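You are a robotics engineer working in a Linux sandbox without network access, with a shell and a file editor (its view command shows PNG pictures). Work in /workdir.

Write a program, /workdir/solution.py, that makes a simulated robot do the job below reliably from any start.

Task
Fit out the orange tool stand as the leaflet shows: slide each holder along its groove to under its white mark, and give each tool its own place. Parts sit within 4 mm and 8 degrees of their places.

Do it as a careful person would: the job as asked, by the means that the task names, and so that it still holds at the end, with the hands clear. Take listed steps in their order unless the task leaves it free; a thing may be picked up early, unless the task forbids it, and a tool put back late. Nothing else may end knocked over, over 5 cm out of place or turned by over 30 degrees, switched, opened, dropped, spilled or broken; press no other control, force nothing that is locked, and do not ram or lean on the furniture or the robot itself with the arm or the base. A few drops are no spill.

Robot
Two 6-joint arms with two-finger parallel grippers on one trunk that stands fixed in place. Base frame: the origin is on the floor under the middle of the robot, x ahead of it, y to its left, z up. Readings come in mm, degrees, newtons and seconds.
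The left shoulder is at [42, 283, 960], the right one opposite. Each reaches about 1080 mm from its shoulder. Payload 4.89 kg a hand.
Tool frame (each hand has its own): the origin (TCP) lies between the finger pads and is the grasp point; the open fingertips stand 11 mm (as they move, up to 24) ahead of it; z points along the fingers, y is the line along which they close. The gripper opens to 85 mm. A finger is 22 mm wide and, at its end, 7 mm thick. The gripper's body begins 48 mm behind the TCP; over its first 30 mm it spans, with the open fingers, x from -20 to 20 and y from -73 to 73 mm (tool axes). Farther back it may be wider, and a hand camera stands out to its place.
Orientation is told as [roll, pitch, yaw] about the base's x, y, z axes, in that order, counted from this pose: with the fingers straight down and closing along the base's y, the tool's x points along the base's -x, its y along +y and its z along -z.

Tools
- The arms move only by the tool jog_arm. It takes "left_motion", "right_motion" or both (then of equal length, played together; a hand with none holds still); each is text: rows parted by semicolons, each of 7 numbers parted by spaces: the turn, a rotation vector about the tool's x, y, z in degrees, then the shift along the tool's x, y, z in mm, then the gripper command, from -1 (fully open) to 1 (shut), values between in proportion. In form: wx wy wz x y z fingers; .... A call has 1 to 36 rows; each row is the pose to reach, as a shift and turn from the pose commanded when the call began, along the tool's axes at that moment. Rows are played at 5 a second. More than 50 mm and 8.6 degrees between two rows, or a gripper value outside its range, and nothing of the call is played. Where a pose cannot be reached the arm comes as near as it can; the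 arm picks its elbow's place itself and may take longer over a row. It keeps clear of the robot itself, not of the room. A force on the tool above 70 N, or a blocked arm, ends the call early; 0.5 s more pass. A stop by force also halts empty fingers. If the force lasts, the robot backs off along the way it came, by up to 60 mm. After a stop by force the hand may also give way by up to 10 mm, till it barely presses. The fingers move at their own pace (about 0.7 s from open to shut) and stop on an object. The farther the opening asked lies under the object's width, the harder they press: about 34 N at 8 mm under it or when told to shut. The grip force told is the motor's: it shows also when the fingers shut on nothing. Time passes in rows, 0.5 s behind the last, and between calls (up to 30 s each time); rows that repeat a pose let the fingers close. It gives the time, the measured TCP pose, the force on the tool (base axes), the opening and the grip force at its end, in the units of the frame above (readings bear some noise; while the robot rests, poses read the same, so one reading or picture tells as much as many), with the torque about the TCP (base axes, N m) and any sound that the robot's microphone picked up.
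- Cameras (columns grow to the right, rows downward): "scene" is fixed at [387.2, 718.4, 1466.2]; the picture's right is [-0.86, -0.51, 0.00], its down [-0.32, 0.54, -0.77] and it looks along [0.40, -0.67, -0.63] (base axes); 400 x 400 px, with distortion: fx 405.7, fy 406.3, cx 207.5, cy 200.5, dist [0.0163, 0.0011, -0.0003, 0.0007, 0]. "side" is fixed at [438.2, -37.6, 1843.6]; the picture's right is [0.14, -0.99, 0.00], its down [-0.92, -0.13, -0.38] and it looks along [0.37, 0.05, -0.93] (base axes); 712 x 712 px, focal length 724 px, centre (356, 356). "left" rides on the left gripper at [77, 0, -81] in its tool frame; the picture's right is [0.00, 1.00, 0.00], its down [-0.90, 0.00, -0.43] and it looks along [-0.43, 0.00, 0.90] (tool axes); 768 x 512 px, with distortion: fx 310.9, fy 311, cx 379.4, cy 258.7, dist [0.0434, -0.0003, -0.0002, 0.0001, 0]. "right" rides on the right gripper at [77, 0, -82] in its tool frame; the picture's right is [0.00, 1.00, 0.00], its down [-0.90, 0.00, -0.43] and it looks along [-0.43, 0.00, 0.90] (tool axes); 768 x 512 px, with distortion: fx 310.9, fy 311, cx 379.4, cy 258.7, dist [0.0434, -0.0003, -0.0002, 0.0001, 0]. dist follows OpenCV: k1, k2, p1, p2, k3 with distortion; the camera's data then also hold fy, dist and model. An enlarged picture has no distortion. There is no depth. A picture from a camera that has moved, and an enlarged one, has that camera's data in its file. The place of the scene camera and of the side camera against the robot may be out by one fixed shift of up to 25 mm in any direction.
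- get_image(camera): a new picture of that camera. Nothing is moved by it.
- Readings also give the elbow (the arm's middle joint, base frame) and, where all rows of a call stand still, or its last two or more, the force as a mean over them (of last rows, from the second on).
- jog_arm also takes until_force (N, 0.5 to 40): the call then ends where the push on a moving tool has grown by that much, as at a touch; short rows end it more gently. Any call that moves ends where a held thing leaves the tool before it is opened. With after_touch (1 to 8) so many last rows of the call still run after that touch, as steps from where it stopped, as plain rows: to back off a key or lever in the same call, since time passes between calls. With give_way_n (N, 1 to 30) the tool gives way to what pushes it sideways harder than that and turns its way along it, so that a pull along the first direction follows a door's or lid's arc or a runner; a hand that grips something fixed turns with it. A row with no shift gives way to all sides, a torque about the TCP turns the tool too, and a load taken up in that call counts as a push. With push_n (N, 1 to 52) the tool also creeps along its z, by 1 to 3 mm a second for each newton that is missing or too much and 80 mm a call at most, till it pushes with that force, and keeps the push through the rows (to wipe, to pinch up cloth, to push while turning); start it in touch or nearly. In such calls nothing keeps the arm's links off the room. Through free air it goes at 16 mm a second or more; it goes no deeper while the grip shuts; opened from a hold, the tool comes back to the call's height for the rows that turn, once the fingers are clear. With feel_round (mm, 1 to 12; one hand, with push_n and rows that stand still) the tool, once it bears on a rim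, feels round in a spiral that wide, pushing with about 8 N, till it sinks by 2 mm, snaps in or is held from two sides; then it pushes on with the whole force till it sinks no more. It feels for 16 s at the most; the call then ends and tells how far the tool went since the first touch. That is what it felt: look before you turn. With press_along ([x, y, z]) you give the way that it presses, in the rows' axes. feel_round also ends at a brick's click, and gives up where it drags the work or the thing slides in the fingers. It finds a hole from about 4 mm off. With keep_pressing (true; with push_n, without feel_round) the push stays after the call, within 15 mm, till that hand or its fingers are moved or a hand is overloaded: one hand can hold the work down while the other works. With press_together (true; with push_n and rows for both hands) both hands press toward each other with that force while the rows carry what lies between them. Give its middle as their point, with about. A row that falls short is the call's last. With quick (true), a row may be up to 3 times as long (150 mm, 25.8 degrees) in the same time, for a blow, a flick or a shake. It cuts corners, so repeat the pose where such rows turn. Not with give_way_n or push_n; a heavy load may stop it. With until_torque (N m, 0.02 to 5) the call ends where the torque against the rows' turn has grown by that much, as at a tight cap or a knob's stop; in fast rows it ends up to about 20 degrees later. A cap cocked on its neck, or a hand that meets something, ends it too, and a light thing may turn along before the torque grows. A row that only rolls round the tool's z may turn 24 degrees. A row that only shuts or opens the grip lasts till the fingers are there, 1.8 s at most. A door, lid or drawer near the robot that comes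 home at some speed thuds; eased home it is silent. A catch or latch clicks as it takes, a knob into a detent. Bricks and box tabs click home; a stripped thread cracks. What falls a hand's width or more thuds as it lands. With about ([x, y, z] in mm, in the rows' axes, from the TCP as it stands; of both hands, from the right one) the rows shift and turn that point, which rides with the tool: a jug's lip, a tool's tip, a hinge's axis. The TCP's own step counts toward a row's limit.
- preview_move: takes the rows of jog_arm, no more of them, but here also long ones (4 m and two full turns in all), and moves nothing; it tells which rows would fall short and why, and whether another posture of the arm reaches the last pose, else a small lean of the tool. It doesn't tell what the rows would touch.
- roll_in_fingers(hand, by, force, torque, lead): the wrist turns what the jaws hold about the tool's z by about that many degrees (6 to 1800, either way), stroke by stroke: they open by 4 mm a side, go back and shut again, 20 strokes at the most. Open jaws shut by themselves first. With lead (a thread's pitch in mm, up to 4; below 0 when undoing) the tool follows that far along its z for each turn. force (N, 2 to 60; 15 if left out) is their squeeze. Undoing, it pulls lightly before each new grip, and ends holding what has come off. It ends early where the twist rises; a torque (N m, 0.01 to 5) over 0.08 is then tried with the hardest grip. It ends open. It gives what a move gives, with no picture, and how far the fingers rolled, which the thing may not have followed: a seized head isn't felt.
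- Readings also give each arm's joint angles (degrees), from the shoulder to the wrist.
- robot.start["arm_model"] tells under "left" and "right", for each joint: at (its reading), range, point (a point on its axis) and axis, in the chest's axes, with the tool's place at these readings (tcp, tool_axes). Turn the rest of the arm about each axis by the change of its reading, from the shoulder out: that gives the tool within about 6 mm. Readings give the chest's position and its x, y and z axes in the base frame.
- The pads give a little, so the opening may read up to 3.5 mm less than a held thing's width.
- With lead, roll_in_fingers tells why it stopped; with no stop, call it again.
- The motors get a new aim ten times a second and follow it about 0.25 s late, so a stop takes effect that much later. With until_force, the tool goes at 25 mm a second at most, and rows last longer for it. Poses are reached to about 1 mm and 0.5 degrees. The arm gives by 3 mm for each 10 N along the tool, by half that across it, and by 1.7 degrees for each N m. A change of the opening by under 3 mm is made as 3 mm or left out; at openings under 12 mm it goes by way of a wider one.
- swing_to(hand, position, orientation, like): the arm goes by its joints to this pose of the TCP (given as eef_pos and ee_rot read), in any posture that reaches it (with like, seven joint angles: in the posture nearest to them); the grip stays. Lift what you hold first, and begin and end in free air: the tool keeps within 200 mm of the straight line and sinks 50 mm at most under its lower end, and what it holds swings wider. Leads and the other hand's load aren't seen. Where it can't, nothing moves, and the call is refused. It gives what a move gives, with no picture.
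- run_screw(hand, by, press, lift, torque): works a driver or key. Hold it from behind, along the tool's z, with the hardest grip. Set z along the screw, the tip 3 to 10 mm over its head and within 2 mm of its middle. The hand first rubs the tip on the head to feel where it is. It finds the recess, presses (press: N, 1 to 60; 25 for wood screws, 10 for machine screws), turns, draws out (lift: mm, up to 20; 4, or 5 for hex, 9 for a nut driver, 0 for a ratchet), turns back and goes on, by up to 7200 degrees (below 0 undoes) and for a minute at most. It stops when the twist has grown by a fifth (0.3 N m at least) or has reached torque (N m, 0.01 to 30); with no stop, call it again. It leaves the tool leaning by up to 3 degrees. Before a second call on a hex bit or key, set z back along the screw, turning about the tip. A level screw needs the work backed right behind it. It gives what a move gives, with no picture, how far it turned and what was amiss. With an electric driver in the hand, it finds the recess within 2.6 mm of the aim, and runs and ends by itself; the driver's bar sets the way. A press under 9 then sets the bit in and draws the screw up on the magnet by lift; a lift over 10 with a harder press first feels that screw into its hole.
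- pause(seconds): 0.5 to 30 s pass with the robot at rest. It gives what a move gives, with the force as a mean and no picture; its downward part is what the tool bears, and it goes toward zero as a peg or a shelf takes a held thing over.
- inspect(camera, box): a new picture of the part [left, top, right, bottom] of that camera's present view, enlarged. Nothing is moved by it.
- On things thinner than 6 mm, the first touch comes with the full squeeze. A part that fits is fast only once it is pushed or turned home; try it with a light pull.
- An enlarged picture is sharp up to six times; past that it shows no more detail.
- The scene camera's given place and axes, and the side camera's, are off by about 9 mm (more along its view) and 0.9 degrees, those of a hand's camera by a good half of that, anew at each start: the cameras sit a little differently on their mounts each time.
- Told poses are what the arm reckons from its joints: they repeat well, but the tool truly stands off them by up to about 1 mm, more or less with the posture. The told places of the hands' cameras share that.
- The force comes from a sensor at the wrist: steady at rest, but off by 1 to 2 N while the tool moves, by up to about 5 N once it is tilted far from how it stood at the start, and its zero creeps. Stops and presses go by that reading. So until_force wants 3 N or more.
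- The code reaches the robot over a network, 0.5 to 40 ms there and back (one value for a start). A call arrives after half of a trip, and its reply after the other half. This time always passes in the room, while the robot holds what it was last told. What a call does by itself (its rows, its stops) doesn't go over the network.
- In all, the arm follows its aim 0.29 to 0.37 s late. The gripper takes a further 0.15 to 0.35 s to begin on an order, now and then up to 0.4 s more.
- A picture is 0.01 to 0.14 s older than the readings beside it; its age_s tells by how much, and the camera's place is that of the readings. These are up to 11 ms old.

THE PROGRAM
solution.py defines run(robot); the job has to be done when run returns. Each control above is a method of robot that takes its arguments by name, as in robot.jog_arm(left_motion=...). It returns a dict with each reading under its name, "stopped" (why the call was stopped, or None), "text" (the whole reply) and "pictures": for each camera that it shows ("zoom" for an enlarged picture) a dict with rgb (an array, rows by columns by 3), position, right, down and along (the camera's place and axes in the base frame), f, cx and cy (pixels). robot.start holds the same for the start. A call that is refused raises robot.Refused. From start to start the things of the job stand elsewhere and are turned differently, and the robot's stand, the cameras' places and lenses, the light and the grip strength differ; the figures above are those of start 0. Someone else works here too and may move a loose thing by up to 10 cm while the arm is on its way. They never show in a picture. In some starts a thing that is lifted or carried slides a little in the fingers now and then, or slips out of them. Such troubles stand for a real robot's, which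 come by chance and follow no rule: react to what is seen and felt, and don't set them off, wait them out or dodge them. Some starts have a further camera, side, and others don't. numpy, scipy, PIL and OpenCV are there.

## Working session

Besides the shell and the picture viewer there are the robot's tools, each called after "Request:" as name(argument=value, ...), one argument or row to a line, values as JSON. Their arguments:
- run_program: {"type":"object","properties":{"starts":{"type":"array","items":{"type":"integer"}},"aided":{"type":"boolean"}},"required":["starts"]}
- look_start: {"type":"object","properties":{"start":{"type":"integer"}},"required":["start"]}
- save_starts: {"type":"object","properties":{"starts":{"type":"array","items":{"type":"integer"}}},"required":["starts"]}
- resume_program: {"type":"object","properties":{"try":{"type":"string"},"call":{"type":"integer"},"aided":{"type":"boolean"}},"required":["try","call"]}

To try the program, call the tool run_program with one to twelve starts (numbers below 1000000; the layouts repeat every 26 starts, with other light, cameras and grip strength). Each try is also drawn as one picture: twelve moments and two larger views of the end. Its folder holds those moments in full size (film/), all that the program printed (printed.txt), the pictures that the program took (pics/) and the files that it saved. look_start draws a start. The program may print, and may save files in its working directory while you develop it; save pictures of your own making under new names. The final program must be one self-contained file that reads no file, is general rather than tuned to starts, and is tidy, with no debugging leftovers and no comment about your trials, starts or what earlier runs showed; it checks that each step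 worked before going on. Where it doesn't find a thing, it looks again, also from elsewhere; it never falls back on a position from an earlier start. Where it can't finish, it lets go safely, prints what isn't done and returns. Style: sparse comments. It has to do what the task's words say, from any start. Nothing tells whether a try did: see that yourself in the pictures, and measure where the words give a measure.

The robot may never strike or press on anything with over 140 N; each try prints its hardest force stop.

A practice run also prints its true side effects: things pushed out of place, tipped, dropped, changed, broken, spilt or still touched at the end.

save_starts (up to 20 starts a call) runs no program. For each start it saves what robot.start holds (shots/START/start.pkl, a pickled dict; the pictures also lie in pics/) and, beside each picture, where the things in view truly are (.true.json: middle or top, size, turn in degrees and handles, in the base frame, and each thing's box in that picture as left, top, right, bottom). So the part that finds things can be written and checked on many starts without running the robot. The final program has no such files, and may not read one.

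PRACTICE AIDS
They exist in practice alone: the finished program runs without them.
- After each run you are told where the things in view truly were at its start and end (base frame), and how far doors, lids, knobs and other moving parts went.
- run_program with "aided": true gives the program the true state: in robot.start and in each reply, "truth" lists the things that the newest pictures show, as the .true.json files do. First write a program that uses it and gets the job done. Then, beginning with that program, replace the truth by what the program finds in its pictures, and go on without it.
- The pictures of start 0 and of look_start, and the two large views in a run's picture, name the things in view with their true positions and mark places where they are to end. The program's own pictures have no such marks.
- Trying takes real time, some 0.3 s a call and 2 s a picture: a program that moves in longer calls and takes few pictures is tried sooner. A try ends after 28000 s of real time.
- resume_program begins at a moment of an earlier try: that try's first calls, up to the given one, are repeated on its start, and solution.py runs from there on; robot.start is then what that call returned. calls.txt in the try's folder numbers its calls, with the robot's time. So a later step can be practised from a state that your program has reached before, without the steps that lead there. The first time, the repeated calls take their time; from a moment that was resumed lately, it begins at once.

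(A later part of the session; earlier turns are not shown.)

Request:
run_program(
  starts=[14,16,17,19,21,22,23],
)

```text
start 14: the program ran to its end; ended at 902 s after 445 calls; force stops 0; side effects: none; picture: runs/033_start14/film.png
truly, at the start (base frame, mm): beech tool rack middle [771.0, 230.0, 766.0], turned -94.0 degrees; walnut centre rack middle [689.0, 244.0, 766.0], turned -93.0 degrees; slatwall peg middle [737.0, -75.0, 763.0], turned -93.0 degrees; slatwall peg middle [808.0, -186.0, 763.0], turned -70.0 degrees; black slatwall pocket middle [932.0, -370.0, 766.0], turned 8.0 degrees; red bradawl middle [757.0, 18.0, 751.0], turned -86.0 degrees; green scriber middle [741.0, 127.0, 751.0], turned -86.0 degrees; blue file middle [800.0, 75.0, 751.0], turned -90.0 degrees; silver cone centre middle [914.0, 92.0, 780.0], turned -18.0 degrees; black cup centre middle [808.0, 339.0, 779.0], turned -130.0 degrees; gold ring centre middle [809.0, 393.0, 777.0], turned -147.0 degrees; small sanding disc middle [833.0, -415.0, 795.0], turned -90.0 degrees; yellow tape roll middle [719.0, -346.0, 752.0], turned 140.0 degrees; small cork block middle [852.0, -292.0, 754.0], turned -4.0 degrees
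truly, at the end (base frame, mm): beech tool rack middle [909.0, 111.0, 933.0], turned -90.0 degrees; walnut centre rack middle [909.0, -15.0, 855.0], turned -90.0 degrees; slatwall peg middle [900.0, -124.0, 933.0], turned -90.0 degrees; slatwall peg middle [900.0, -228.0, 933.0], turned -90.0 degrees; black slatwall pocket middle [909.0, -175.0, 777.0], turned -90.0 degrees; red bradawl middle [899.0, 150.0, 936.0], turned 93.0 degrees; green scriber middle [899.0, 111.0, 929.0], turned 88.0 degrees; blue file middle [899.0, 73.0, 924.0], turned 89.0 degrees; silver cone centre middle [900.0, 22.0, 857.0], turned -48.0 degrees; black cup centre middle [901.0, -15.0, 857.0], turned 164.0 degrees; gold ring centre middle [901.0, -53.0, 855.0], turned 135.0 degrees; small sanding disc middle [916.0, -125.0, 916.0], turned 96.0 degrees; yellow tape roll middle [909.0, -229.0, 903.0], turned -92.0 degrees; small cork block middle [907.0, -174.0, 789.0], turned 92.0 degrees

start 16: the program ran to its end; ended at 945 s after 468 calls; force stops 0; side effects: none; picture: runs/033_start16/film.png
truly, at the start (base frame, mm): beech tool rack middle [752.0, 357.0, 766.0], turned 115.0 degrees; walnut centre rack middle [650.0, 408.0, 766.0], turned -86.0 degrees; slatwall peg middle [794.0, -28.0, 763.0], turned -119.0 degrees; slatwall peg middle [720.0, -118.0, 763.0], turned -94.0 degrees; black slatwall pocket middle [937.0, -254.0, 766.0], turned 142.0 degrees; red bradawl middle [706.0, 74.0, 751.0], turned -98.0 degrees; green scriber middle [719.0, 200.0, 751.0], turned -90.0 degrees; blue file middle [728.0, 143.0, 751.0], turned -90.0 degrees; silver cone centre middle [795.0, 243.0, 785.0], turned 106.0 degrees; black cup centre middle [650.0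, 268.0, 779.0], turned -171.0 degrees; gold ring centre middle [959.0, 383.0, 777.0], turned 94.0 degrees; small sanding disc middle [783.0, -315.0, 795.0], turned -90.0 degrees; yellow tape roll middle [668.0, -329.0, 752.0], turned -64.0 degrees; small cork block middle [650.0, -208.0, 754.0], turned -16.0 degrees
truly, at the end (base frame, mm): beech tool rack middle [859.0, 210.0, 933.0], turned -90.0 degrees; walnut centre rack middle [859.0, 86.0, 855.0], turned -90.0 degrees; slatwall peg middle [850.0, -127.0, 933.0], turned -90.0 degrees; slatwall peg middle [850.0, -24.0, 933.0], turned -90.0 degrees; black slatwall pocket middle [859.0, -74.0, 777.0], turned -90.0 degrees; red bradawl middle [850.0, 247.0, 936.0], turned 88.0 degrees; green scriber middle [850.0, 209.0, 929.0], turned 90.0 degrees; blue file middle [850.0, 173.0, 924.0], turned 150.0 degrees; silver cone centre middle [851.0, 123.0, 857.0], turned 58.0 degrees; black cup centre middle [850.0, 86.0, 857.0], turned 124.0 degrees; gold ring centre middle [851.0, 47.0, 855.0], turned 91.0 degrees; small sanding disc middle [866.0, -25.0, 916.0], turned 96.0 degrees; yellow tape roll middle [859.0, -127.0, 903.0], turned 89.0 degrees; small cork block middle [857.0, -75.0, 789.0], turned -90.0 degrees

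start 17: the program ran to its end; ended at 1651 s after 607 calls; force stops 0; side effects: none; picture: runs/033_start17/film.png
truly, at the start (base frame, mm): beech tool rack middle [945.0, 141.0, 766.0], turned 124.0 degrees; walnut centre rack middle [717.0, 164.0, 766.0], turned -57.0 degrees; slatwall peg middle [803.0, -196.0, 763.0], turned -71.0 degrees; slatwall peg middle [769.0, -317.0, 763.0], turned -61.0 degrees; black slatwall pocket middle [880.0, -462.0, 766.0], turned 115.0 degrees; red bradawl middle [703.0, -123.0, 751.0], turned -97.0 degrees; green scriber middle [721.0, -5.0, 751.0], turned -89.0 degrees; blue file middle [724.0, -56.0, 751.0], turned -90.0 degrees; silver cone centre middle [726.0, 271.0, 780.0], turned -50.0 degrees; black cup centre middle [811.0, 330.0, 779.0], turned 20.0 degrees; gold ring centre middle [714.0, 51.0, 777.0], turned -4.0 degrees; small sanding disc middle [783.0, -515.0, 795.0], turned -90.0 degrees; yellow tape roll middle [681.0, -447.0, 752.0], turned 74.0 degrees; small cork block middle [792.0, -410.0, 754.0], turned 8.0 degrees
truly, at the end (base frame, mm): beech tool rack middle [859.0, 10.0, 933.0], turned -90.0 degrees; walnut centre rack middle [859.0, -115.0, 855.0], turned -90.0 degrees; slatwall peg middle [850.0, -328.0, 933.0], turned -90.0 degrees; slatwall peg middle [778.0, -293.0, 763.0], turned -71.0 degrees; black slatwall pocket middle [805.0, -337.0, 766.0], turned 180.0 degrees; red bradawl middle [848.0, 49.0, 936.0], turned 90.0 degrees; green scriber middle [849.0, 11.0, 929.0], turned 89.0 degrees; blue file middle [849.0, -29.0, 924.0], turned 89.0 degrees; silver cone centre middle [675.0, 243.0, 752.0], turned -56.0 degrees; black cup centre middle [850.0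, -114.0, 857.0], turned -52.0 degrees; gold ring centre middle [851.0, -154.0, 855.0], turned -5.0 degrees; small sanding disc middle [783.0, -515.0, 795.0], turned -90.0 degrees; yellow tape roll middle [858.0, -330.0, 902.0], turned -89.0 degrees; small cork block middle [792.0, -410.0, 754.0], turned 9.0 degrees
Not done: the pocket, because there is no way to take the pocket to its place.
Not done: the cork block, because the pocket is not up.
Not done: the silver centre, because there is no way to take the silver centre to its place.
Not done: the inner peg, because there is no way to take the inner peg to its place.
Not done: the disc, because the inner peg is not up.

start 19: the program ran to its end; ended at 1345 s after 643 calls; force stops 0; side effects: none; picture: runs/033_start19/film.png
truly, at the start (base frame, mm): beech tool rack middle [750.0, 401.0, 766.0], turned -84.0 degrees; walnut centre rack middle [644.0, 334.0, 766.0], turned -87.0 degrees; slatwall peg middle [785.0, -99.0, 763.0], turned -124.0 degrees; slatwall peg middle [664.0, -78.0, 763.0], turned -68.0 degrees; black slatwall pocket middle [663.0, -235.0, 766.0], turned 42.0 degrees; red bradawl middle [705.0, 28.0, 751.0], turned -82.0 degrees; green scriber middle [721.0, 150.0, 751.0], turned -87.0 degrees; blue file middle [737.0, 89.0, 751.0], turned -93.0 degrees; silver cone centre middle [733.0, 243.0, 780.0], turned -4.0 degrees; black cup centre middle [808.0, -11.0, 779.0], turned -81.0 degrees; gold ring centre middle [956.0, 263.0, 777.0], turned 40.0 degrees; small sanding disc middle [783.0, -365.0, 795.0], turned -90.0 degrees; yellow tape roll middle [664.0, -359.0, 752.0], turned -82.0 degrees; small cork block middle [893.0, -277.0, 754.0], turned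 8.0 degrees
truly, at the end (base frame, mm): beech tool rack middle [859.0, 160.0, 933.0], turned -90.0 degrees; walnut centre rack middle [859.0, 35.0, 855.0], turned -90.0 degrees; slatwall peg middle [850.0, -75.0, 933.0], turned -90.0 degrees; slatwall peg middle [850.0, -179.0, 933.0], turned -90.0 degrees; black slatwall pocket middle [859.0, -125.0, 777.0], turned -90.0 degrees; red bradawl middle [849.0, 198.0, 936.0], turned 90.0 degrees; green scriber middle [849.0, 161.0, 929.0], turned 90.0 degrees; blue file middle [851.0, 121.0, 924.0], turned 89.0 degrees; silver cone centre middle [850.0, 72.0, 857.0], turned 85.0 degrees; black cup centre middle [850.0, 35.0, 857.0], turned -121.0 degrees; gold ring centre middle [851.0, -2.0, 855.0], turned 120.0 degrees; small sanding disc middle [866.0, -75.0, 916.0], turned 90.0 degrees; yellow tape roll middle [861.0, -179.0, 902.0], turned 90.0 degrees; small cork block middle [855.0, -125.0, 789.0], turned 90.0 degrees

start 21: the program ran to its end; ended at 1044 s after 483 calls; force stops 0; side effects: none; picture: runs/033_start21/film.png
truly, at the start (base frame, mm): beech tool rack middle [1023.0, 73.0, 766.0], turned -10.0 degrees; walnut centre rack middle [713.0, 140.0, 766.0], turned -133.0 degrees; slatwall peg middle [696.0, -180.0, 763.0], turned -75.0 degrees; slatwall peg middle [693.0, -272.0, 763.0], turned -118.0 degrees; black slatwall pocket middle [803.0, -245.0, 766.0], turned -167.0 degrees; red bradawl middle [686.0, -97.0, 751.0], turned -79.0 degrees; green scriber middle [715.0, 27.0, 751.0], turned -92.0 degrees; blue file middle [799.0, -31.0, 751.0], turned -96.0 degrees; silver cone centre middle [866.0, -151.0, 780.0], turned 9.0 degrees; black cup centre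 middle [815.0, 326.0, 779.0], turned -59.0 degrees; gold ring centre middle [679.0, 259.0, 777.0], turned 132.0 degrees; small sanding disc middle [783.0, -515.0, 795.0], turned -90.0 degrees; yellow tape roll middle [662.0, -487.0, 752.0], turned -15.0 degrees; small cork block middle [899.0, -468.0, 754.0], turned 29.0 degrees; walnut segment middle [660.0, 364.0, 751.0], turned -87.0 degrees; walnut segment middle [718.0, 364.0, 751.0], turned -91.0 degrees
truly, at the end (base frame, mm): beech tool rack middle [859.0, 11.0, 933.0], turned -90.0 degrees; walnut centre rack middle [859.0, -114.0, 855.0], turned -90.0 degrees; slatwall peg middle [850.0, -224.0, 933.0], turned -90.0 degrees; slatwall peg middle [850.0, -327.0, 933.0], turned -90.0 degrees; black slatwall pocket middle [859.0, -275.0, 777.0], turned -90.0 degrees; red bradawl middle [848.0, 50.0, 936.0], turned 88.0 degrees; green scriber middle [848.0, 12.0, 929.0], turned 89.0 degrees; blue file middle [849.0, -26.0, 924.0], turned 150.0 degrees; silver cone centre middle [850.0, -77.0, 857.0], turned 62.0 degrees; black cup centre middle [849.0, -115.0, 857.0], turned -65.0 degrees; gold ring centre middle [851.0, -152.0, 855.0], turned 172.0 degrees; small sanding disc middle [867.0, -225.0, 916.0], turned -92.0 degrees; yellow tape roll middle [861.0, -329.0, 902.0], turned -83.0 degrees; small cork block middle [856.0, -276.0, 789.0], turned -89.0 degrees

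start 22: the program ran to its end; ended at 1040 s after 507 calls; force stops 0; side effects: none; picture: runs/033_start22/film.png
truly, at the start (base frame, mm): beech tool rack middle [1034.0, 190.0, 766.0], turned 120.0 degrees; walnut centre rack middle [711.0, 314.0, 766.0], turned 90.0 degrees; slatwall peg middle [695.0, -69.0, 763.0], turned -92.0 degrees; slatwall peg middle [712.0, -213.0, 763.0], turned -79.0 degrees; black slatwall pocket middle [823.0, -120.0, 766.0], turned -102.0 degrees; red bradawl middle [700.0, -15.0, 751.0], turned -89.0 degrees; green scriber middle [720.0, 143.0, 751.0], turned -73.0 degrees; blue file middle [749.0, 45.0, 751.0], turned -84.0 degrees; silver cone centre middle [1063.0, 325.0, 780.0], turned -38.0 degrees; black cup centre middle [834.0, -49.0, 779.0], turned 141.0 degrees; gold ring centre middle [780.0, 372.0, 777.0], turned 155.0 degrees; small sanding disc middle [783.0, -415.0, 795.0], turned -90.0 degrees; yellow tape roll middle [894.0, -340.0, 752.0], turned 58.0 degrees; small cork block middle [671.0, -310.0, 754.0], turned -22.0 degrees
truly, at the end (base frame, mm): beech tool rack middle [859.0, 110.0, 933.0], turned -90.0 degrees; walnut centre rack middle [859.0, -14.0, 855.0], turned -90.0 degrees; slatwall peg middle [850.0, -127.0, 933.0], turned -90.0 degrees; slatwall peg middle [850.0, -228.0, 933.0], turned -90.0 degrees; black slatwall pocket middle [859.0, -176.0, 777.0], turned -90.0 degrees; red bradawl middle [848.0, 148.0, 936.0], turned 90.0 degrees; green scriber middle [849.0, 111.0, 929.0], turned 89.0 degrees; blue file middle [849.0, 73.0, 924.0], turned 90.0 degrees; silver cone centre middle [850.0, 23.0, 857.0], turned -68.0 degrees; black cup centre middle [850.0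, -14.0, 857.0], turned 95.0 degrees; gold ring centre middle [850.0, -52.0, 855.0], turned 174.0 degrees; small sanding disc middle [865.0, -128.0, 916.0], turned -92.0 degrees; yellow tape roll middle [859.0, -228.0, 903.0], turned -87.0 degrees; small cork block middle [857.0, -175.0, 789.0], turned 90.0 degrees

start 23: the program ran to its end; ended at 1105 s after 540 calls; force stops 0; side effects: none; picture: runs/033_start23/film.png
truly, at the start (base frame, mm): beech tool rack middle [812.0, 448.0, 766.0], turned -89.0 degrees; walnut centre rack middle [720.0, 358.0, 766.0], turned -81.0 degrees; slatwall peg middle [710.0, 10.0, 763.0], turned -89.0 degrees; slatwall peg middle [820.0, 5.0, 763.0], turned -124.0 degrees; black slatwall pocket middle [768.0, -119.0, 766.0], turned 157.0 degrees; red bradawl middle [816.0, 74.0, 751.0], turned -86.0 degrees; green scriber middle [768.0, 194.0, 751.0], turned -88.0 degrees; blue file middle [787.0, 143.0, 751.0], turned -96.0 degrees; silver cone centre middle [745.0, 218.0, 752.0], turned -103.0 degrees; black cup centre middle [699.0, 258.0, 751.0], turned -112.0 degrees; gold ring centre middle [962.0, 334.0, 777.0], turned 29.0 degrees; small sanding disc middle [833.0, -315.0, 795.0], turned -90.0 degrees; yellow tape roll middle [730.0, -278.0, 752.0], turned -87.0 degrees; small cork block middle [910.0, -270.0, 754.0], turned 25.0 degrees; walnut segment middle [710.0, 564.0, 751.0], turned -87.0 degrees; walnut segment middle [768.0, 564.0, 751.0], turned -91.0 degrees
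truly, at the end (base frame, mm): beech tool rack middle [909.0, 209.0, 933.0], turned -90.0 degrees; walnut centre rack middle [909.0, 84.0, 855.0], turned -90.0 degrees; slatwall peg middle [900.0, -129.0, 933.0], turned -90.0 degrees; slatwall peg middle [900.0, -25.0, 933.0], turned -90.0 degrees; black slatwall pocket middle [909.0, -75.0, 777.0], turned -90.0 degrees; red bradawl middle [898.0, 248.0, 936.0], turned 90.0 degrees; green scriber middle [768.0, 194.0, 751.0], turned -88.0 degrees; blue file middle [900.0, 172.0, 924.0], turned 149.0 degrees; silver cone centre middle [746.0, 218.0, 752.0], turned -103.0 degrees; black cup centre middle [901.0, 123.0, 857.0], turned 146.0 degrees; gold ring centre middle [901.0, 47.0, 855.0], turned 95.0 degrees; small sanding disc middle [915.0, -26.0, 916.0], turned -90.0 degrees; yellow tape roll middle [909.0, -130.0, 902.0], turned 92.0 degrees; small cork block middle [901.0, -75.0, 788.0], turned 90.0 degrees
Not done: the black centre, because there is no way to take the black centre to its place.
Not done: the green tool, because there is no way to take the green tool to its place.
```

```bash
cd /workdir; for s in 14 16 17 19 21 22 23; do echo "== $s"; grep "  ! \|handover\|swing\|seek\|found\|TEXT\|set_down\|sound\|REFUSED\|SHORT" runs/033_start$s/log.txt | grep -v "! take\|! confirm\|! grasp" | cut -c1-200; done
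```

```text
== 14
[49 t137 c52]  set_down
[71 t187 c54]    SHORT [47.17  0.27] [  1.9  53.7  76.9 158.1  90.8   1.9] t: 186.9 | left_eef_pos: [399.2, 559.3, 1168.8] | left_ee_rot: [0.1, -0.1, 0.0] | left_contact_force: [-0.4, 0.3, -0.7] | lef
[115 t271 c59]    SHORT [67.32  0.42] [ -3.1  59.7  44.4  99.4  59.5 -93.8] t: 271.3 | left_eef_pos: [902.5, 208.7, 862.5] | left_ee_rot: [-3.2, -30.6, -88.6] | left_contact_force: [0.8, 0.6, -0.9] | 
[182 t406 c74]   ! do the fingers missed the silver centre
[224 t497 c80]    SHORT [66.96  0.11] [ -3.1  56.4  39.3  92.   60.4 -93. ] t: 496.6 | left_eef_pos: [902.6, 211.4, 940.3] | left_ee_rot: [-2.5, -29.7, -88.3] | left_contact_force: [0.5, 0.5, -1.2] | 
[332 t704 c90]    SHORT [60.22  0.16] [  2.8  46.8  56.8 116.1  89.2   3.4] t: 703.9 | left_eef_pos: [401.8, 562.3, 1169.0] | left_ee_rot: [-0.1, 0.0, -0.2] | left_contact_force: [1.1, -0.4, -1.0] | l
[355 t747 c91]    SHORT [50.03  0.38] [  2.4  46.5  57.3 116.2  90.    2.5] t: 746.6 | left_eef_pos: [401.8, 562.3, 1169.0] | left_ee_rot: [-0.1, 0.0, -0.2] | left_contact_force: [1.0, -0.2, -1.5] | l
== 16
[44 t128 c51]  set_down
[60 t159 c54]  set_down
[83 t215 c57]    SHORT [48.66  0.39] [ 10.9  51.5  80.4 157.5  96.    9.2] t: 214.7 | left_eef_pos: [400.9, 559.7, 1169.9] | left_ee_rot: [0.2, 0.1, 0.1] | left_contact_force: [-0.4, -0.5, -0.2] | lef
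[132 t303 c65]    SHORT [50.12  0.43] [ -11.7   50.5   61.2  102.6   60.5 -103.3] t: 303.3 | left_eef_pos: [853.1, 325.6, 861.1] | left_ee_rot: [-2.9, -30.6, -88.4] | left_contact_force: [0.6, 0.4, -0
[223 t484 c91]  set_down
[247 t540 c92]    SHORT [61.79  0.3 ] [-6.2 46.7 53.8 96.2 75.2 83.5] t: 540.3 | left_eef_pos: [853.2, 308.8, 938.3] | left_ee_rot: [2.8, 15.2, 90.6] | left_contact_force: [0.0, 0.2, -0.8] | left_mean
[305 t644 c100]   ! do the green tool is 4 mm and 1 degrees off its place
[306 t644 c100]   ! do the green tool is 4 mm and 1 degrees off its place
[347 t727 c103]    SHORT [48.73  0.38] [  33.9   59.7   46.6  143.   111.6 -152.9] t: 726.7 | left_eef_pos: [829.9, -151.8, 943.3] | left_ee_rot: [0.7, 41.7, -179.4] | left_contact_force: [-3.0, -1.3,
[372 t779 c105]    SHORT [48.58  0.29] [ 9.4 53.4 40.1 90.6 89.2  8.9] t: 779.0 | left_eef_pos: [399.0, 559.0, 1171.0] | left_ee_rot: [0.1, 0.1, 0.0] | left_contact_force: [-1.3, -0.2, 0.0] | left_mea
[411 t849 c114]   ! do the disc has moved
== 17
[42 t121 c48]  set_down
[58 t156 c50]   ! arrived the pocket left the fingers
[58 t156 c50]   ! bring the pocket left the fingers
[58 t156 c50]   ! do the pocket left the fingers
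[58 t156 c50]  seek pocket
[62 t162 c54]  found pocket [ 775.79 -352.    771.43] [  19.87   99.    -92.05 -124.05 -182.06   17.94]
[71 t189 c63]   ! do the fingers missed the pocket
[80 t210 c73]   ! do the fingers missed the pocket
[83 t226 c82]   ! do the pocket has moved
[85 t239 c91]   ! do the pocket has moved
[87 t249 c98]   ! do the inner peg has moved
[91 t274 c115]   ! do the pocket has moved
[98 t304 c134]   ! do the fingers missed the pocket
[100 t327 c153]   ! do the pocket has moved
[109 t361 c172]   ! do the fingers missed the pocket
[118 t387 c178]   ! arrived the silver centre left the fingers
[118 t387 c178]   ! do the silver centre left the fingers
[118 t387 c178]  seek silver centre
[122 t392 c179]  found silver centre [774.34 423.46 770.8 ] [   0.      0.01   20.11 -104.82  574.14   -9.28]
[138 t428 c180]    SHORT [65.38  0.22] [  2.8  54.3  57.2 110.9  56.  -86.9] t: 427.8 | left_eef_pos: [853.4, 111.5, 861.8] | left_ee_rot: [-2.9, -33.9, -88.6] | left_contact_force: [0.1, 0.1, -0.2] |
[200 t557 c198]   ! do the silver centre is gone
[202 t561 c198]  seek silver centre
[214 t581 c203]  found silver centre [862.97  33.27 751.8 ] [ -53.04 -103.04  -93.23  -18.34  144.34   16.73]
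[217 t603 c213]   ! do the silver centre is gone
[220 t610 c213]  seek silver centre
[232 t646 c218]  found silver centre [ 851.58 -170.11  752.65] [ -50.38 -100.22  -94.16  -28.61  -59.3    15.55]
[234 t679 c249]   ! do the pocket has moved
[238 t715 c283]   ! do the pocket has moved
[243 t759 c314]   ! do the inner peg has moved
[257 t820 c347]  set_down
[267 t866 c364]   ! do the silver centre is gone
[269 t869 c364]  seek silver centre
[306 t979 c389]  found silver centre [ 807.01 -355.13  750.73] [  97.04   63.75  114.72 -109.29 -219.08   10.21]
[308 t999 c407]   ! do the silver centre is gone
[310 t1004 c407]  seek silver centre
[314 t1011 c408]  found silver centre [ 813.71 -353.01  748.9 ] [  26.61  -85.9   -28.83  -25.38 -203.07    7.84]
[316 t1026 c419]   ! do the silver centre has moved
[321 t1041 c422]   ! do the silver centre is gone
[323 t1047 c422]  seek silver centre
[366 t1172 c458]   ! seek the silver centre is not to be found
[366 t1172 c458]   ! do the silver centre is not to be found
[377 t1202 c466]  set_down
[400 t1256 c468]    SHORT [59.93  0.18] [ 12.4  61.7  24.1  80.8  90.  102. ] t: 1256.1 | left_eef_pos: [854.8, 107.9, 940.6] | left_ee_rot: [4.9, -1.1, 89.5] | left_contact_force: [-0.9, 0.8, -0.4] |
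[491 t1433 c481]   ! do the fingers missed the pocket
[501 t1454 c486]   ! do the fingers missed the pocket
[510 t1472 c490]   ! do the fingers missed the pocket
[520 t1494 c495]   ! do the fingers missed the pocket
[523 t1508 c501]   ! do the pocket has moved
[530 t1517 c502]   ! do the fingers missed the inner peg
[532 t1519 c502]   ! do the inner peg has moved
[539 t1528 c503]   ! do the fingers missed the inner peg
[555 t1567 c504]    SHORT [46.52  0.75] [-4.6 45.6 54.5 97.9 91.1 -5.1] t: 1566.8 | left_eef_pos: [398.1, 558.6, 1168.7] | left_ee_rot: [0.1, -0.2, 0.3] | left_contact_force: [-0.5, 1.1, 0.2] | left_m
[583 t1614 c507]   ! do there is no way to take the pocket to its place
[583 t1614 c507]   ! do there is no way to take the pocket to its place
[588 t1620 c508]  seek silver centre
[592 t1627 c510]  found silver centre [ 786.26 -360.66  778.93] [   0.      0.01   -7.19  -92.81 -209.98   -1.2 ]
[592 t1627 c512]   ! do there is no way to take the silver centre to its place
[594 t1633 c514]   ! do there is no way to take the silver centre to its place
[599 t1637 c515]   ! do there is no way to take the inner peg to its place
[599 t1637 c515]   ! do there is no way to take the inner peg to its place
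== 19
[46 t131 c53]  set_down
[63 t173 c58]  set_down
[86 t234 c60]    SHORT [49.25  2.2 ] [  7.   51.   93.3 187.9  94.5   4.8] t: 233.8 | left_eef_pos: [397.2, 560.4, 1167.1] | left_ee_rot: [-0.3, -0.1, 0.2] | left_contact_force: [-0.8, 0.4, -0.7] | le
[104 t265 c62]   ! arrived the cork block left the fingers
[104 t265 c62]   ! bring the cork block left the fingers
[104 t265 c62]   ! do the cork block left the fingers
[106 t268 c63]  seek cork block
[110 t274 c65]  found cork block [ 936.18 -382.16  754.  ] [   1.48  -89.99    1.47   57.27 -381.72   14.52]
[121 t297 c69]  set_down
[166 t400 c75]    SHORT [64.09  0.27] [ -7.1  50.   62.9 107.6  59.9 -96.2] t: 399.7 | left_eef_pos: [852.4, 261.4, 862.3] | left_ee_rot: [-2.6, -30.4, -87.0] | left_contact_force: [0.9, -0.2, -1.5] |
[235 t543 c92]   ! arrived the silver centre left the fingers
[235 t543 c92]   ! do the silver centre left the fingers
[237 t547 c92]  seek silver centre
[243 t557 c94]  found silver centre [733.33 243.97 779.76] [   0.      0.      0.06 -145.21  244.54    0.35]
[252 t578 c97]   ! arrived the silver centre left the fingers
[252 t578 c97]   ! do the silver centre left the fingers
[254 t580 c97]  seek silver centre
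[266 t607 c104]  found silver centre [779.22 408.79 749.  ] [  75.18  -34.34   46.33 -101.58  448.63    2.56]
[276 t629 c112]  set_down
[285 t656 c115]   ! do the silver centre is gone
[287 t660 c115]  seek silver centre
[299 t681 c120]  found silver centre [720.81 168.05 747.42] [  93.69   45.01  100.46 -197.7   167.96    5.53]
[304 t700 c126]   ! do the green tool has moved
[317 t725 c131]  set_down
[326 t751 c133]   ! do the silver centre has moved
[330 t762 c136]   ! do the silver centre has moved
[336 t781 c139]   ! do the silver centre is gone
[338 t784 c139]  seek silver centre
[342 t789 c140]  found silver centre [716.86 178.21 753.97] [ 103.11   27.92  109.73 -201.54  181.06   11.38]
[378 t867 c145]    SHORT [63.3  0.2] [-3.7 47.6 53.  96.2 71.2 86.2] t: 867.1 | left_eef_pos: [853.5, 258.2, 939.1] | left_ee_rot: [3.3, 19.0, 91.2] | left_contact_force: [0.3, 0.3, -1.3] | left_mean 
[482 t1039 c155]   ! do the red tool does not go in
[483 t1039 c156]  set_down
[531 t1147 c160]    SHORT [55.66  0.27] [  6.9  41.3  66.6 120.5  91.3   7.1] t: 1147.0 | left_eef_pos: [400.5, 561.8, 1168.1] | left_ee_rot: [-0.3, 0.0, -0.2] | left_contact_force: [-1.4, 0.4, -0.6] 
[554 t1191 c161]    SHORT [52.76  2.81] [ 6.  51.2 44.2 92.  89.1  5.8] t: 1190.8 | left_eef_pos: [400.5, 561.8, 1168.1] | left_ee_rot: [-0.3, 0.0, -0.2] | left_contact_force: [-1.2, 0.1, -0.7] | left
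== 21
[47 t131 c50]  set_down
[70 t183 c51]    SHORT [48.56  0.88] [ -6.2  47.1  90.5 164.4  87.4  -5.4] t: 183.3 | left_eef_pos: [401.7, 562.5, 1169.6] | left_ee_rot: [-0.1, -0.1, -0.3] | left_contact_force: [0.5, 0.3, 0.0] | lef
[114 t270 c56]    SHORT [63.97  0.12] [  3.6  54.2  55.8 109.5  59.8 -85.7] t: 269.6 | left_eef_pos: [853.7, 113.9, 864.6] | left_ee_rot: [-3.0, -30.1, -88.4] | left_contact_force: [-1.0, -0.7, -0.3] 
[142 t350 c89]  set_down
[159 t396 c118]  set_down
[240 t590 c138]  set_down
[263 t643 c139]    SHORT [45.82  0.92] [ 7.  52.1 44.8 96.6 75.2 97.9] t: 642.8 | left_eef_pos: [853.4, 125.0, 938.8] | left_ee_rot: [2.4, 14.7, 91.2] | left_contact_force: [-0.3, -0.9, -1.0] | left_m
[372 t852 c150]    SHORT [52.86  0.32] [-4.3 45.6 54.4 97.6 90.5 -5.1] t: 851.5 | left_eef_pos: [398.6, 557.9, 1170.2] | left_ee_rot: [-0.1, -0.1, 0.1] | left_contact_force: [-0.4, -0.5, -0.4] | left_
[395 t897 c151]    SHORT [60.93  0.24] [-3.7 46.6 52.5 95.7 90.5 -3.8] t: 896.7 | left_eef_pos: [398.5, 557.9, 1170.2] | left_ee_rot: [-0.1, -0.1, 0.1] | left_contact_force: [0.1, 0.0, 0.0] | left_mea
== 22
[48 t137 c61]  set_down
[70 t194 c62]    SHORT [49.06  0.37] [  2.7  49.   88.  165.6  92.2   2.6] t: 194.4 | left_eef_pos: [401.0, 560.2, 1171.3] | left_ee_rot: [0.2, 0.1, -0.2] | left_contact_force: [0.6, -0.9, 0.2] | left
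[120 t291 c68]    SHORT [63.05  0.64] [ -3.5  51.9  59.4 105.8  60.2 -94.1] t: 291.1 | left_eef_pos: [853.5, 213.1, 861.5] | left_ee_rot: [-3.9, -30.0, -88.2] | left_contact_force: [0.3, -2.2, -1.6] |
[168 t394 c95]  set_down
[227 t522 c107]  set_down
[249 t574 c109]    SHORT [60.58  0.23] [ 0.9 49.2 49.6 95.9 74.9 91. ] t: 574.0 | left_eef_pos: [854.1, 210.5, 939.3] | left_ee_rot: [3.3, 15.0, 91.0] | left_contact_force: [-0.4, -1.8, -1.5] | left_m
[353 t747 c124]   ! do the red tool does not go in
[354 t747 c127]  set_down
[365 t780 c130]   ! do the red tool has moved
[404 t862 c134]    SHORT [38.37  2.69] [ 1.9 48.1 49.9 95.2 90.4  3.8] t: 862.2 | left_eef_pos: [398.8, 558.5, 1171.5] | left_ee_rot: [0.2, 0.0, 0.0] | left_contact_force: [0.0, -0.5, -0.7] | left_mea
[428 t905 c136]    SHORT [46.75  0.73] [ 2.4 48.5 49.  94.4 90.   2.2] t: 905.4 | left_eef_pos: [398.8, 558.5, 1171.4] | left_ee_rot: [0.2, 0.0, -0.1] | left_contact_force: [0.7, -0.3, -0.3] | left_me
== 23
[58 t183 c58]  set_down
[82 t242 c59]    SHORT [55.64  0.24] [ 10.4  57.   70.  154.3  95.5   9.6] t: 242.2 | left_eef_pos: [399.8, 559.5, 1169.9] | left_ee_rot: [-0.1, 0.2, 0.2] | left_contact_force: [-0.5, -0.3, 0.2] | lef
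[99 t270 c61]   ! arrived the cork block left the fingers
[99 t270 c61]   ! do the cork block left the fingers
[101 t272 c61]  seek cork block
[105 t277 c63]  found cork block [ 696.39 -165.96  753.57] [ 104.45  -37.46  104.44 -232.07 -214.89   14.42]
[170 t390 c69]    SHORT [69.21  0.25] [ -10.7   59.    46.    95.4   56.6 -102.8] t: 390.3 | left_eef_pos: [903.4, 306.9, 862.0] | left_ee_rot: [-2.9, -34.5, -88.4] | left_contact_force: [-1.3, -1.6, 
[206 t465 c90]   ! do the black centre is out of reach
[207 t465 c100]   ! do the black centre is out of reach
[207 t465 c100]  seek silver centre
[211 t490 c102]  found silver centre [698.89 257.25 748.52] [   1.39  -93.34  -34.7  -192.83  193.64   10.38]
[243 t555 c108]   ! arrived the beech rack left the fingers
[243 t555 c108]   ! bring the beech rack left the fingers
[243 t555 c108]   ! do the beech rack left the fingers
[243 t555 c108]  seek beech rack
[247 t560 c111]  found beech rack [815.37 429.53 765.42] [  0.     0.    13.94 -95.42 385.27   0.52]
[257 t582 c112]   ! arrived the beech rack left the fingers
[257 t582 c112]   ! bring the beech rack left the fingers
[257 t582 c112]   ! do the beech rack left the fingers
[257 t582 c112]  seek beech rack
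[261 t587 c114]  found beech rack [824.82 425.8  766.42] [  0.     0.    14.48 -86.02 381.72   1.53]
[271 t608 c115]   ! arrived the beech rack left the fingers
[271 t608 c115]   ! do the beech rack left the fingers
[271 t608 c115]  seek beech rack
[275 t614 c118]  found beech rack [820.42 431.01 765.34] [  0.     0.    17.67 -90.71 387.93   0.44]
[291 t648 c119]    SHORT [47.86  0.28] [-6.8 55.8 37.1 88.6 75.  83.3] t: 647.6 | left_eef_pos: [902.4, 321.8, 938.5] | left_ee_rot: [2.7, 15.4, 91.0] | left_contact_force: [-0.4, -0.8, 0.3] | left_me
[317 t695 c124]    swing [ 15.48  47.39   0.    65.33  75.22 -16.    -5.64] [ 0.02 -0.09  0.    0.17  0.18 -0.1  -0.06] None
[328 t720 c124]    swing [ 13.18  44.96   0.    62.82 105.24  16.   -19.43] [ 0.02  0.04  0.   -0.02 -0.14 -0.1  -0.07] None
[338 t740 c125]   ! do the fingers missed the green tool
[347 t755 c126]   ! do the fingers missed the green tool
[357 t772 c127]   ! do the fingers missed the green tool
[367 t792 c128]   ! do the fingers missed the green tool
[377 t809 c129]   ! do the fingers missed the green tool
[387 t830 c130]   ! do the fingers missed the green tool
[435 t921 c134]    SHORT [62.83  0.4 ] [ 10.7  52.   46.9 110.8  93.   10.2] t: 920.7 | left_eef_pos: [400.1, 559.9, 1170.9] | left_ee_rot: [-0.2, 0.1, 0.1] | left_contact_force: [-0.1, -0.9, 1.0] | l
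[458 t967 c135]    SHORT [63.75  0.44] [ 12.4  44.2  78.6 165.   98.2   9.9] t: 967.0 | left_eef_pos: [400.1, 559.9, 1171.0] | left_ee_rot: [-0.2, 0.1, 0.1] | left_contact_force: [0.4, -1.2, 1.3] | le
[521 t1082 c146]   ! do there is no way to take the black centre to its place
[522 t1082 c148]   ! do there is no way to take the black centre to its place
[527 t1087 c148]   ! do there is no way to take the green tool to its place
[528 t1087 c149]   ! do there is no way to take the green tool to its place
```

```bash
cd /workdir; cat src/e_vision.py src/f_search.py; cat su.py
```

```text
# ---------------------------------------------------------------- pictures

class View:
    """An undistorted picture, the tool's pose, the error of the camera's seat and the robot's balls before it."""

    def __init__(self, picture, tool, mount, balls):
        self.rgb = np.ascontiguousarray(picture["rgb"], np.uint8)
        self.f, self.centre = float(picture["f"]), np.array([picture["cx"], picture["cy"]], float)
        self.tool, self.mount, self.balls, self.size = tool, mount, balls, np.array(self.rgb.shape[1::-1])
        r, g, b = cv2.split(16 * np.sqrt(cv2.GaussianBlur(self.rgb.astype(np.float32), (0, 0), 0.7) + 4))
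        self.tone = cv2.merge([(r + 2 * g + b) / 4, 1.2 * (r - g), 0.8 * ((r + g) / 2 - b)])
        self.noise = np.median(norm(self.tone[2::4, ::4] - self.tone[:-2:4, ::4])) / 2

    @property
    def T(self):
        return self.tool @ CAMERA @ self.mount

    def project(self, points):
        local = apply(inv(self.T), points)
        return local[..., :2] / np.maximum(local[..., 2:], 1.0) * self.f + self.centre

    def shows(self, points, others=()):
        """Which points are in the picture and behind neither the robot nor the other bodies."""
        pixels, eye = self.project(points), self.T[:3, 3]
        seen = np.all((pixels > 4) & (pixels < self.size - 5), axis=1) & ((points - eye) @ self.T[:3, 2] > 20)
        seen[seen] = ~behind(self.balls, eye, points[seen])
        for body in others:
            back = inv(body.T)
            seen[seen] = ~body.shape.hides(apply(back, eye), apply(back, points[seen]), 0.6)
        return seen


def behind(balls, eye, points):
    """Which points lie behind the balls."""
    centres = balls[:, :3] - eye
    length = norm(points - eye)[:, None]
    along = (points - eye) / length @ centres.T
    inside = (balls[:, 3] + 0.8) ** 2 - norm(centres) ** 2 + along ** 2
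    return np.any((inside > 0) & (along > 40) & (along < length), axis=1)


def sample(image, pixels):
    flat = pixels.reshape(-1, 2).astype(np.float32)
    padded = np.resize(flat, (len(flat) // 1024 + 1, 1024, 2))
    values = cv2.remap(image, padded, None, cv2.INTER_LINEAR, borderMode=cv2.BORDER_REPLICATE)
    return values.reshape(-1, *image.shape[2:])[:len(flat)].reshape(pixels.shape[:-1] + image.shape[2:])


class Match:
    """The picture edges that lie near the edges of a posed shape."""

    def __init__(self, view, shape, T, others, reach):
        self.view = view
        index = shape.visible(apply(inv(T), view.T[:3, 3]))
        index = index[view.shows(apply(T, shape.points[index]), others)]
        world = apply(T, shape.points[index])
        pixels = view.project(world)
        tangent = view.project(world + shape.along[index] @ T[:3, :3].T) - pixels
        scale = view.f / np.maximum(norm(world - view.T[:3, 3]), 1)
        keep = norm(tangent) > 0.15 * scale
        self.index, self.points, self.pixels = index[keep], shape.points[index[keep]], pixels[keep]
        self.weight = (shape.weight[index] * np.minimum(norm(tangent) / scale, 1))[keep]
        if not keep.any():
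            return
        self.scale = np.median(scale)
        tangent = unit(tangent[keep])
        self.normal = tangent[:, ::-1] * (1, -1)
        half = int(np.clip(reach * self.scale, 3, 45)) + 2
        steps = np.arange(-half, half + 1)
        line = self.pixels[:, None] + steps[None, :, None] * self.normal[:, None]
        profile = sum(sample(view.tone, line + k * tangent[:, None]) for k in (-3, -1.5, 0, 1.5, 3)) / 5
        change = (profile[:, 2:] - profile[:, :-2]) / 2
        slope = np.maximum(-change[..., 1], 0) if shape.orange else norm(change)
        before, here, after = slope[:, :-2], slope[:, 1:-1], slope[:, 2:]
        peak = np.where((here >= before) & (here > after), here, 0)
        fine = 0.5 * (before - after) / np.minimum(before - 2 * here + after, -1e-6)
        best = np.argsort(-peak, axis=1)[:, :5]
        self.offset = np.take_along_axis(steps[2:-2] + np.clip(fine, -0.5, 0.5), best, 1)
        floor = 6.0 if shape.orange else max(1.5 * view.noise, 1.2)
        contrast = np.maximum(np.take_along_axis(peak, best, 1) / floor - 0.6, 0) ** 2
        self.strength = contrast / (1 + contrast)

    def pull(self, points, spread):
        """Per sample: the way to the likeliest edge in pixels, the trust in it and how well it fits."""
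        gone = np.sum((self.view.project(points) - self.pixels) * self.normal, axis=1)
        miss = self.offset - gone[:, None]
        chance = self.strength * np.exp(-0.5 * (miss / max(spread * self.scale, 0.8)) ** 2)
        total = chance.sum(axis=1) + 1e-9
        return (chance * miss).sum(axis=1) / total, self.weight * total / (total + 0.15), chance.max(axis=1)

    def equations(self, T, centre, spread):
        """Normal equations for a twist of the shape about centre."""
        points, camera = apply(T, self.points), self.view.T
        miss, trust, _ = self.pull(points, spread)
        local = apply(inv(camera), points)
        slope = np.c_[self.normal, -np.sum(self.normal * local[:, :2], axis=1) / local[:, 2]]
        slope = slope * (self.view.f / local[:, 2:]) @ camera[:3, :3].T
        J = np.c_[np.cross(points - centre, slope), slope]
        trust = trust / (1 + (0.3 * self.scale) ** 2)
        return J.T @ (J * trust[:, None]), J.T @ (trust * miss)


def matches(views, shape, T, others, reach):
    found = [Match(view, shape, T, others, reach) for view in views]
    return [m for m in found if len(m.index) >= 6]


class Fit:
    """Moves a shape onto its edges. freedom has a column for each twist about the pivot that may happen.
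    agreement is the share of the visible edges that the pictures confirm, seen their length in samples."""

    def __init__(self, views, shape, T, freedom, others=(), spreads=(3.0, 1.2, 0.5), pivot=None):
        state, self.information = np.zeros(freedom.shape[1]), np.zeros((6, 6))
        self.pivot = shape.middle if pivot is None else pivot
        for spread in spreads:
            found = matches(views, shape, T, others, 2.5 * spread)
            for _ in range(10 if found else 0):
                centre = apply(T, self.pivot)
                self.information, g = map(sum, zip(*(m.equations(T, centre, spread) for m in found)))
                H = freedom.T @ self.information @ freedom + np.eye(len(state))
                step = 1.3 * np.linalg.solve(H, freedom.T @ g - state)
                state, move = state + step, freedom @ step
                T = shift(centre) @ twist(move) @ shift(-centre) @ T
                if norm(move[3:]) + shape.radius * norm(move[:3]) < 0.02 * spread:
                    break
        self.T, self.seen = T, sum(m.weight.sum() for m in found)
        self.agreement = sum(m.weight @ m.pull(apply(T, m.points), 0.5)[2] for m in found) / (self.seen + 3.0)


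def freedoms(turns=(0, 0, 0), shifts=(0, 0, 0), frame=np.eye(4)):
    """Columns for Fit from the degrees and mm that are likely about and along a frame's axes."""
    return np.kron(np.eye(2), frame[:3, :3]) * np.r_[np.radians(turns), shifts]


# ---------------------------------------------------------------- finding the stand

def fixed_view(picture):
    camera = pose(np.transpose([picture[axis] for axis in ("right", "down", "along")]), picture["position"])
    return View(picture, camera @ inv(CAMERA), np.eye(4), np.zeros((0, 4)))


def find_stand(views, rng):
    """The stand's rough pose, where its face covers the most orange and its surroundings the least, or None."""
    y, z = np.meshgrid(np.arange(-242, 243, 22.0), [-12, 15, 35, 70, 110, 150, 190, 230, 255])
    points = np.c_[0 * y.ravel(), y.ravel(), z.ravel()]
    sign = np.where((np.abs(points[:, 1]) < BOARD_END) & (points[:, 2] > 0) & (points[:, 2] < BOARD_TOP), 1.0, -2.0)
    masks = []
    for view in views:
        r, g, b = cv2.split(cv2.GaussianBlur(view.rgb.astype(np.float32), (0, 0), 1) + 4)
        mask = ((r > 1.42 * g) & (g > 1.3 * b) & (r > 60)).astype(np.float32)
        masks.append(cv2.GaussianBlur(np.pad(mask[1:-1, 1:-1], 1), (0, 0), 2))
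    low, high = (450, -700, 715, -120), (1150, 700, 765, 120)
    trials = rng.uniform(low, high, (20000, 4))
    for _ in range(40):
        T = twists(np.c_[np.zeros((len(trials), 2)), trials[:, [3, 0, 1, 2]]])
        score = sum(sample(mask, view.project(apply(T, points))) @ sign * (apply(inv(T), [view.T[:3, 3]])[:, 0, 0] < 0)
                    for view, mask in zip(views, masks))
        best = trials[np.argsort(-score)[:60]]
        a, b, c = best[rng.integers(60, size=(3, 600))]
        trials = np.vstack([best, a + rng.random((600, 1)) * (b - c) + rng.normal(size=(600, 4)) * (2, 2, 1, 0.4)]).clip(low, high)
    return T[np.argmax(score)] if score.max() > 50 else None


def finger_pads():
    face = outline((-10.3, 10.3), (-26.6, 9.5), 0, 1.9)[:, [0, 2, 1]]
    pads = Shape([Solid(np.vstack([face + 42.4 * side * EY, face + 49.9 * side * EY])) for side in (-1, 1)], spacing=1.5)
    pads.sharp[:] = False
    return pads


def calibrate(views, board, feet, mounts):
    """Fits the stand's pose and the cameras' true seats to the views of the stand and of the open fingers."""
    pads = finger_pads()
    for spreads in (8, 4, 2, 1), (2, 1, 0.5), (1, 0.5):
        sightings = []
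        for view in views:
            fit = Fit([view], board.shape, board.T, freedoms((1, 1, 1), (10, 10, 10)), spreads=spreads)
            if fit.seen > 120 and fit.agreement > 0.5:
                sightings.append((view, fit, None, (0.1, 0.5)))
        if not sightings:
            return False
        for view in views if spreads[0] <= 2 else ():
            fit = Fit([view], feet, board.T, freedoms((1, 1, 1), (5, 5, 5)), [board], spreads)
            if fit.seen > 40 and fit.agreement > 0.45:
                sightings.append((view, fit, None, (0.1, 0.5)))
            bare, tool = copy.copy(view), view.tool
            bare.balls = view.balls[:0]
            fit = Fit([bare], pads, tool, freedoms((0.3, 0.3, 0.3), (2, 2, 2)), spreads=spreads + (0.3,))
            if fit.agreement > 0.5:
                sightings.append((view, fit, tool, (0.3, 0.3)))
        terms = []
        for view, fit, tool, (degrees, mm) in sightings:
            doubt = np.linalg.inv(fit.information + 1e-6 * np.eye(6)) + np.diag([np.radians(degrees)] * 3 + [mm] * 3) ** 2
            terms.append((view, inv(view.T) @ fit.T, fit.pivot, tool, np.linalg.inv(np.linalg.cholesky(doubt))))

        def misses(x):
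            mounts[0][:], mounts[1][:], board.T = map(twist, x.reshape(3, 6))
            rows = [x[:12] / np.tile([0.009] * 3 + [5] * 3, 2), x[12:14] / 2e-4]
            for view, relative, pivot, tool, weight in terms:
                seen, T = view.T @ relative, board.T if tool is None else tool
                rows.append(weight @ np.r_[rotvec(seen @ inv(T)), apply(seen, pivot) - apply(T, pivot)])
            return np.concatenate(rows)

        start = np.concatenate([np.r_[rotvec(T), T[:3, 3]] for T in (*mounts, board.T)])
        misses(least_squares(misses, start, loss="cauchy", f_scale=3, x_scale=np.tile([0.003] * 3 + [1] * 3, 3)).x)
    return True


# ---------------------------------------------------------------- finding the parts

def worth(rays, distance):
    """How much a camera at the end of each ray tells: the most from near and from above."""
    length = norm(rays)
    return np.minimum(distance / length, 1) ** 1.5 * np.clip(rays[..., 2] / length / 0.8, 0, 1) ** 2


def bell(values, mean, spread):
    return np.exp(-0.5 * np.sum(((values - mean) / spread) ** 2, axis=-1)) / np.prod(spread)


class Search:
    """Looks for parts that rest at the cells, which are points on the bench."""

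    def __init__(self, views, cells, bench, screens):
        self.cells, self.screens, self.views, self.tints, self.grains, weights = cells, screens, [], [], [], []
        for view in views:
            weight = view.shows(cells + 25 * EZ, screens) * worth(view.T[:3, 3] - cells, 200)
            bare = bench[view.shows(bench, screens)]
            if len(bare) < 8 or not weight.any():
                continue
            r, g, b = cv2.split(np.log(cv2.GaussianBlur(view.rgb.astype(np.float32), (0, 0), 1) + 8))
            tint = cv2.merge([g, r - g, g - b])
            dx, dy = (cv2.Sobel(view.tone, -1, *order) for order in ((1, 0), (0, 1)))
            xx, yy, xy = (np.sum(a * b, axis=2) for a, b in ((dx, dx), (dy, dy), (dx, dy)))
            grain = cv2.merge([xx - yy, 2 * xy]) / (xx + yy + 9 * np.median(xx + yy) + 30)[..., None]
            self.views.append(view)
            self.tints.append(tint - np.median(sample(tint, view.project(bare)), axis=0))
            self.grains.append(cv2.GaussianBlur(grain, (0, 0), 1.6))
            weights.append(weight)
        weights = np.reshape(weights, (-1, len(cells)))
        self.cover = weights.sum(axis=0)
        weights *= weights > 0.3 * weights.max(axis=0, initial=0)
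        self.weights = weights / (weights.sum(axis=0) + 0.02)

    def colour(self, model, cells, points):
        """How well the pictures show the model's paint at points, which have a row for each of the cells."""
        score = np.zeros(points.shape[:-2])
        for view, tint, weight in zip(self.views, self.tints, self.weights[:, cells]):
            seen = sample(tint, view.project(points[weight > 0]))
            mine = bell(seen, *model.paint)
            share = (mine / (mine + bell(seen, (-0.1, 0.005, 0), (0.3, 0.035, 0.045)) + 10)).mean(axis=-1)
            score[weight > 0] += weight[weight > 0, None] * share
        return score

    def edges(self, model, cells, poses):
        """How well the pictures show the model's outline, for each of the cells and each of the poses there."""
        score = np.zeros((len(cells), len(poses)))
        points, along = model.outlines
        for view, grain, weight in zip(self.views, self.grains, self.weights[:, cells]):
            back, mine = inv(view.T), np.flatnonzero(weight)
            rays = unit(view.T[:3, 3] - self.cells[cells[mine]])
            places = apply(back, self.cells[cells[mine]]).astype(np.float32)
            for k, T in enumerate(poses if len(mine) else ()):
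                side = np.argmax(rays @ T[:3, :3] @ DIRECTIONS.T, axis=1)
                R = (back[:3, :3] @ T[:3, :3]).T.astype(np.float32)
                local = (points @ R + (back[:3, :3] @ T[:3, 3]).astype(np.float32))[side] + places[:, None]
                flat, tangent = local[..., :2] / local[..., 2:], (along @ R)[side]
                u, v = np.moveaxis(tangent[..., :2] - flat * tangent[..., 2:], -1, 0)
                seen = sample(grain, flat * view.f + view.centre)
                fit = (seen[..., 0] * (v * v - u * u) - seen[..., 1] * 2 * u * v) / (u * u + v * v + 1e-6)
                score[mine, k] += weight[mine] * fit.mean(axis=1)
        return score

    def guesses(self, model, rest, count):
        """The likeliest poses for one way of resting, apart from each other."""
        def turned(n):
            same = model.round and abs(rest[2, 2]) > 0.99
            return np.array([turn(EZ, 360 * k / n) @ rest for k in range(1 if same else n)])

        def colour(cells, poses):
            return self.colour(model, cells, self.cells[cells, None, None] + apply(poses, model.core))

        cells = np.arange(len(self.cells))
        cells = np.argsort(-colour(cells, turned(6)).max(axis=1))[:max(len(cells) // 12, 400)]
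        poses = turned(int(np.clip(model.shape.radius, 36, 60)))
        score = self.edges(model, cells, poses) * (0.15 + colour(cells, poses))
        found = []
        for _ in range(count):
            i, k = np.unravel_index(np.argmax(score), score.shape)
            if score[i, k] > 0:
                found.append((score[i, k], shift(self.cells[cells[i]]) @ poses[k]))
            near = norm(self.cells[cells] - self.cells[cells[i]]) < 15
            score[np.ix_(near, model.round | (poses[:, 0, :3] @ poses[k, 0, :3] > 0.85))] = 0
        return found

    def judge(self, model, T, others, loose=False):
        """Fits the model near a pose. Returns a score from 0 to 1 and the fitted pose."""
        cell = np.argmin(norm(self.cells - apply(T, model.core).mean(axis=0)))
        views = [self.views[i] for i in np.argsort(-self.weights[:, cell])[:5] if self.weights[i, cell] > 0]
        tilt = 4 if loose or model.propped else 0
        fit = Fit(views, model.shape, T, freedoms((tilt, tilt, 6), (5, 5, 2)), others)
        colour = self.colour(model, [cell], apply(fit.T, model.core)[None, None])[0, 0]
        return fit.agreement * (0.2 + 0.8 * colour), fit.T

    def find(self, model, others, fallen=False):
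        """Score and pose of the best match that is clear of the other bodies."""
        found = []
        for rest in model.rests if fallen else model.rests[:1]:
            found += [(score, T, rest is not model.rests[0]) for score, T in self.guesses(model, rest, 12)]
        found = [guess for guess in sorted(found, key=lambda guess: -guess[0]) if not overlaps(model, guess[1], others, 6)]
        found = [(*self.judge(model, T, others, loose), loose) for _, T, loose in found[:10 if fallen else 5]]
        found = [match for match in found if not overlaps(model, match[1], others, 6)]
        if not found:
            return 0, None
        score, T, loose = max(found, key=lambda match: match[0])
        nearby = [self.judge(model, shift(step) @ T, others, loose) for step in ring(4.5, 0, 4)]
        return max([(score, T)] + nearby, key=lambda match: match[0])


def overlaps(model, T, bodies, depth):
    return gaps(moved(T, model.balls)[None], [body for body in bodies if body.name not in ("disc stand", "feet")]).min() < -depth
exec(open('/workdir/mock.py').read().split("if __"+"name__")[0])
def setup(s):
    B,P=layout(s); r=Mock(s); w=Sim(r); w.robot=r; w.B,w.P,w.out=B,P,[]; w.survey(); return w
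def restore(run,n):
    s=shot(run,n); r=Mock(int(run.split('start')[1])%26); w=Sim(r); w.robot=r; w.B,w.P,w.out=s['board'],{k:T for k,(T,_) in s['parts'].items()},[]; w.survey()
    for k,(_,p) in s['parts'].items(): w.parts[k].placed=p
    arm=w.left if s['hand']=='left' else w.right
    for a in w.arms:
        a.q=s['q'] if a is arm else a.rest; a.T=a.aim=r.T[a.hand]=tool_poses(a.hand,a.q)[0]; r.r[a.hand+'_joint angles']=np.insert(a.q,2,0)
    arm.opening=arm.asked=s['opening']
    if s['load']: arm.load,arm.hold=w.parts[s['load']],s['hold']; arm.asked-=11; r.width[arm.hand]=s['opening']+1.5
    return w,arm,s
```

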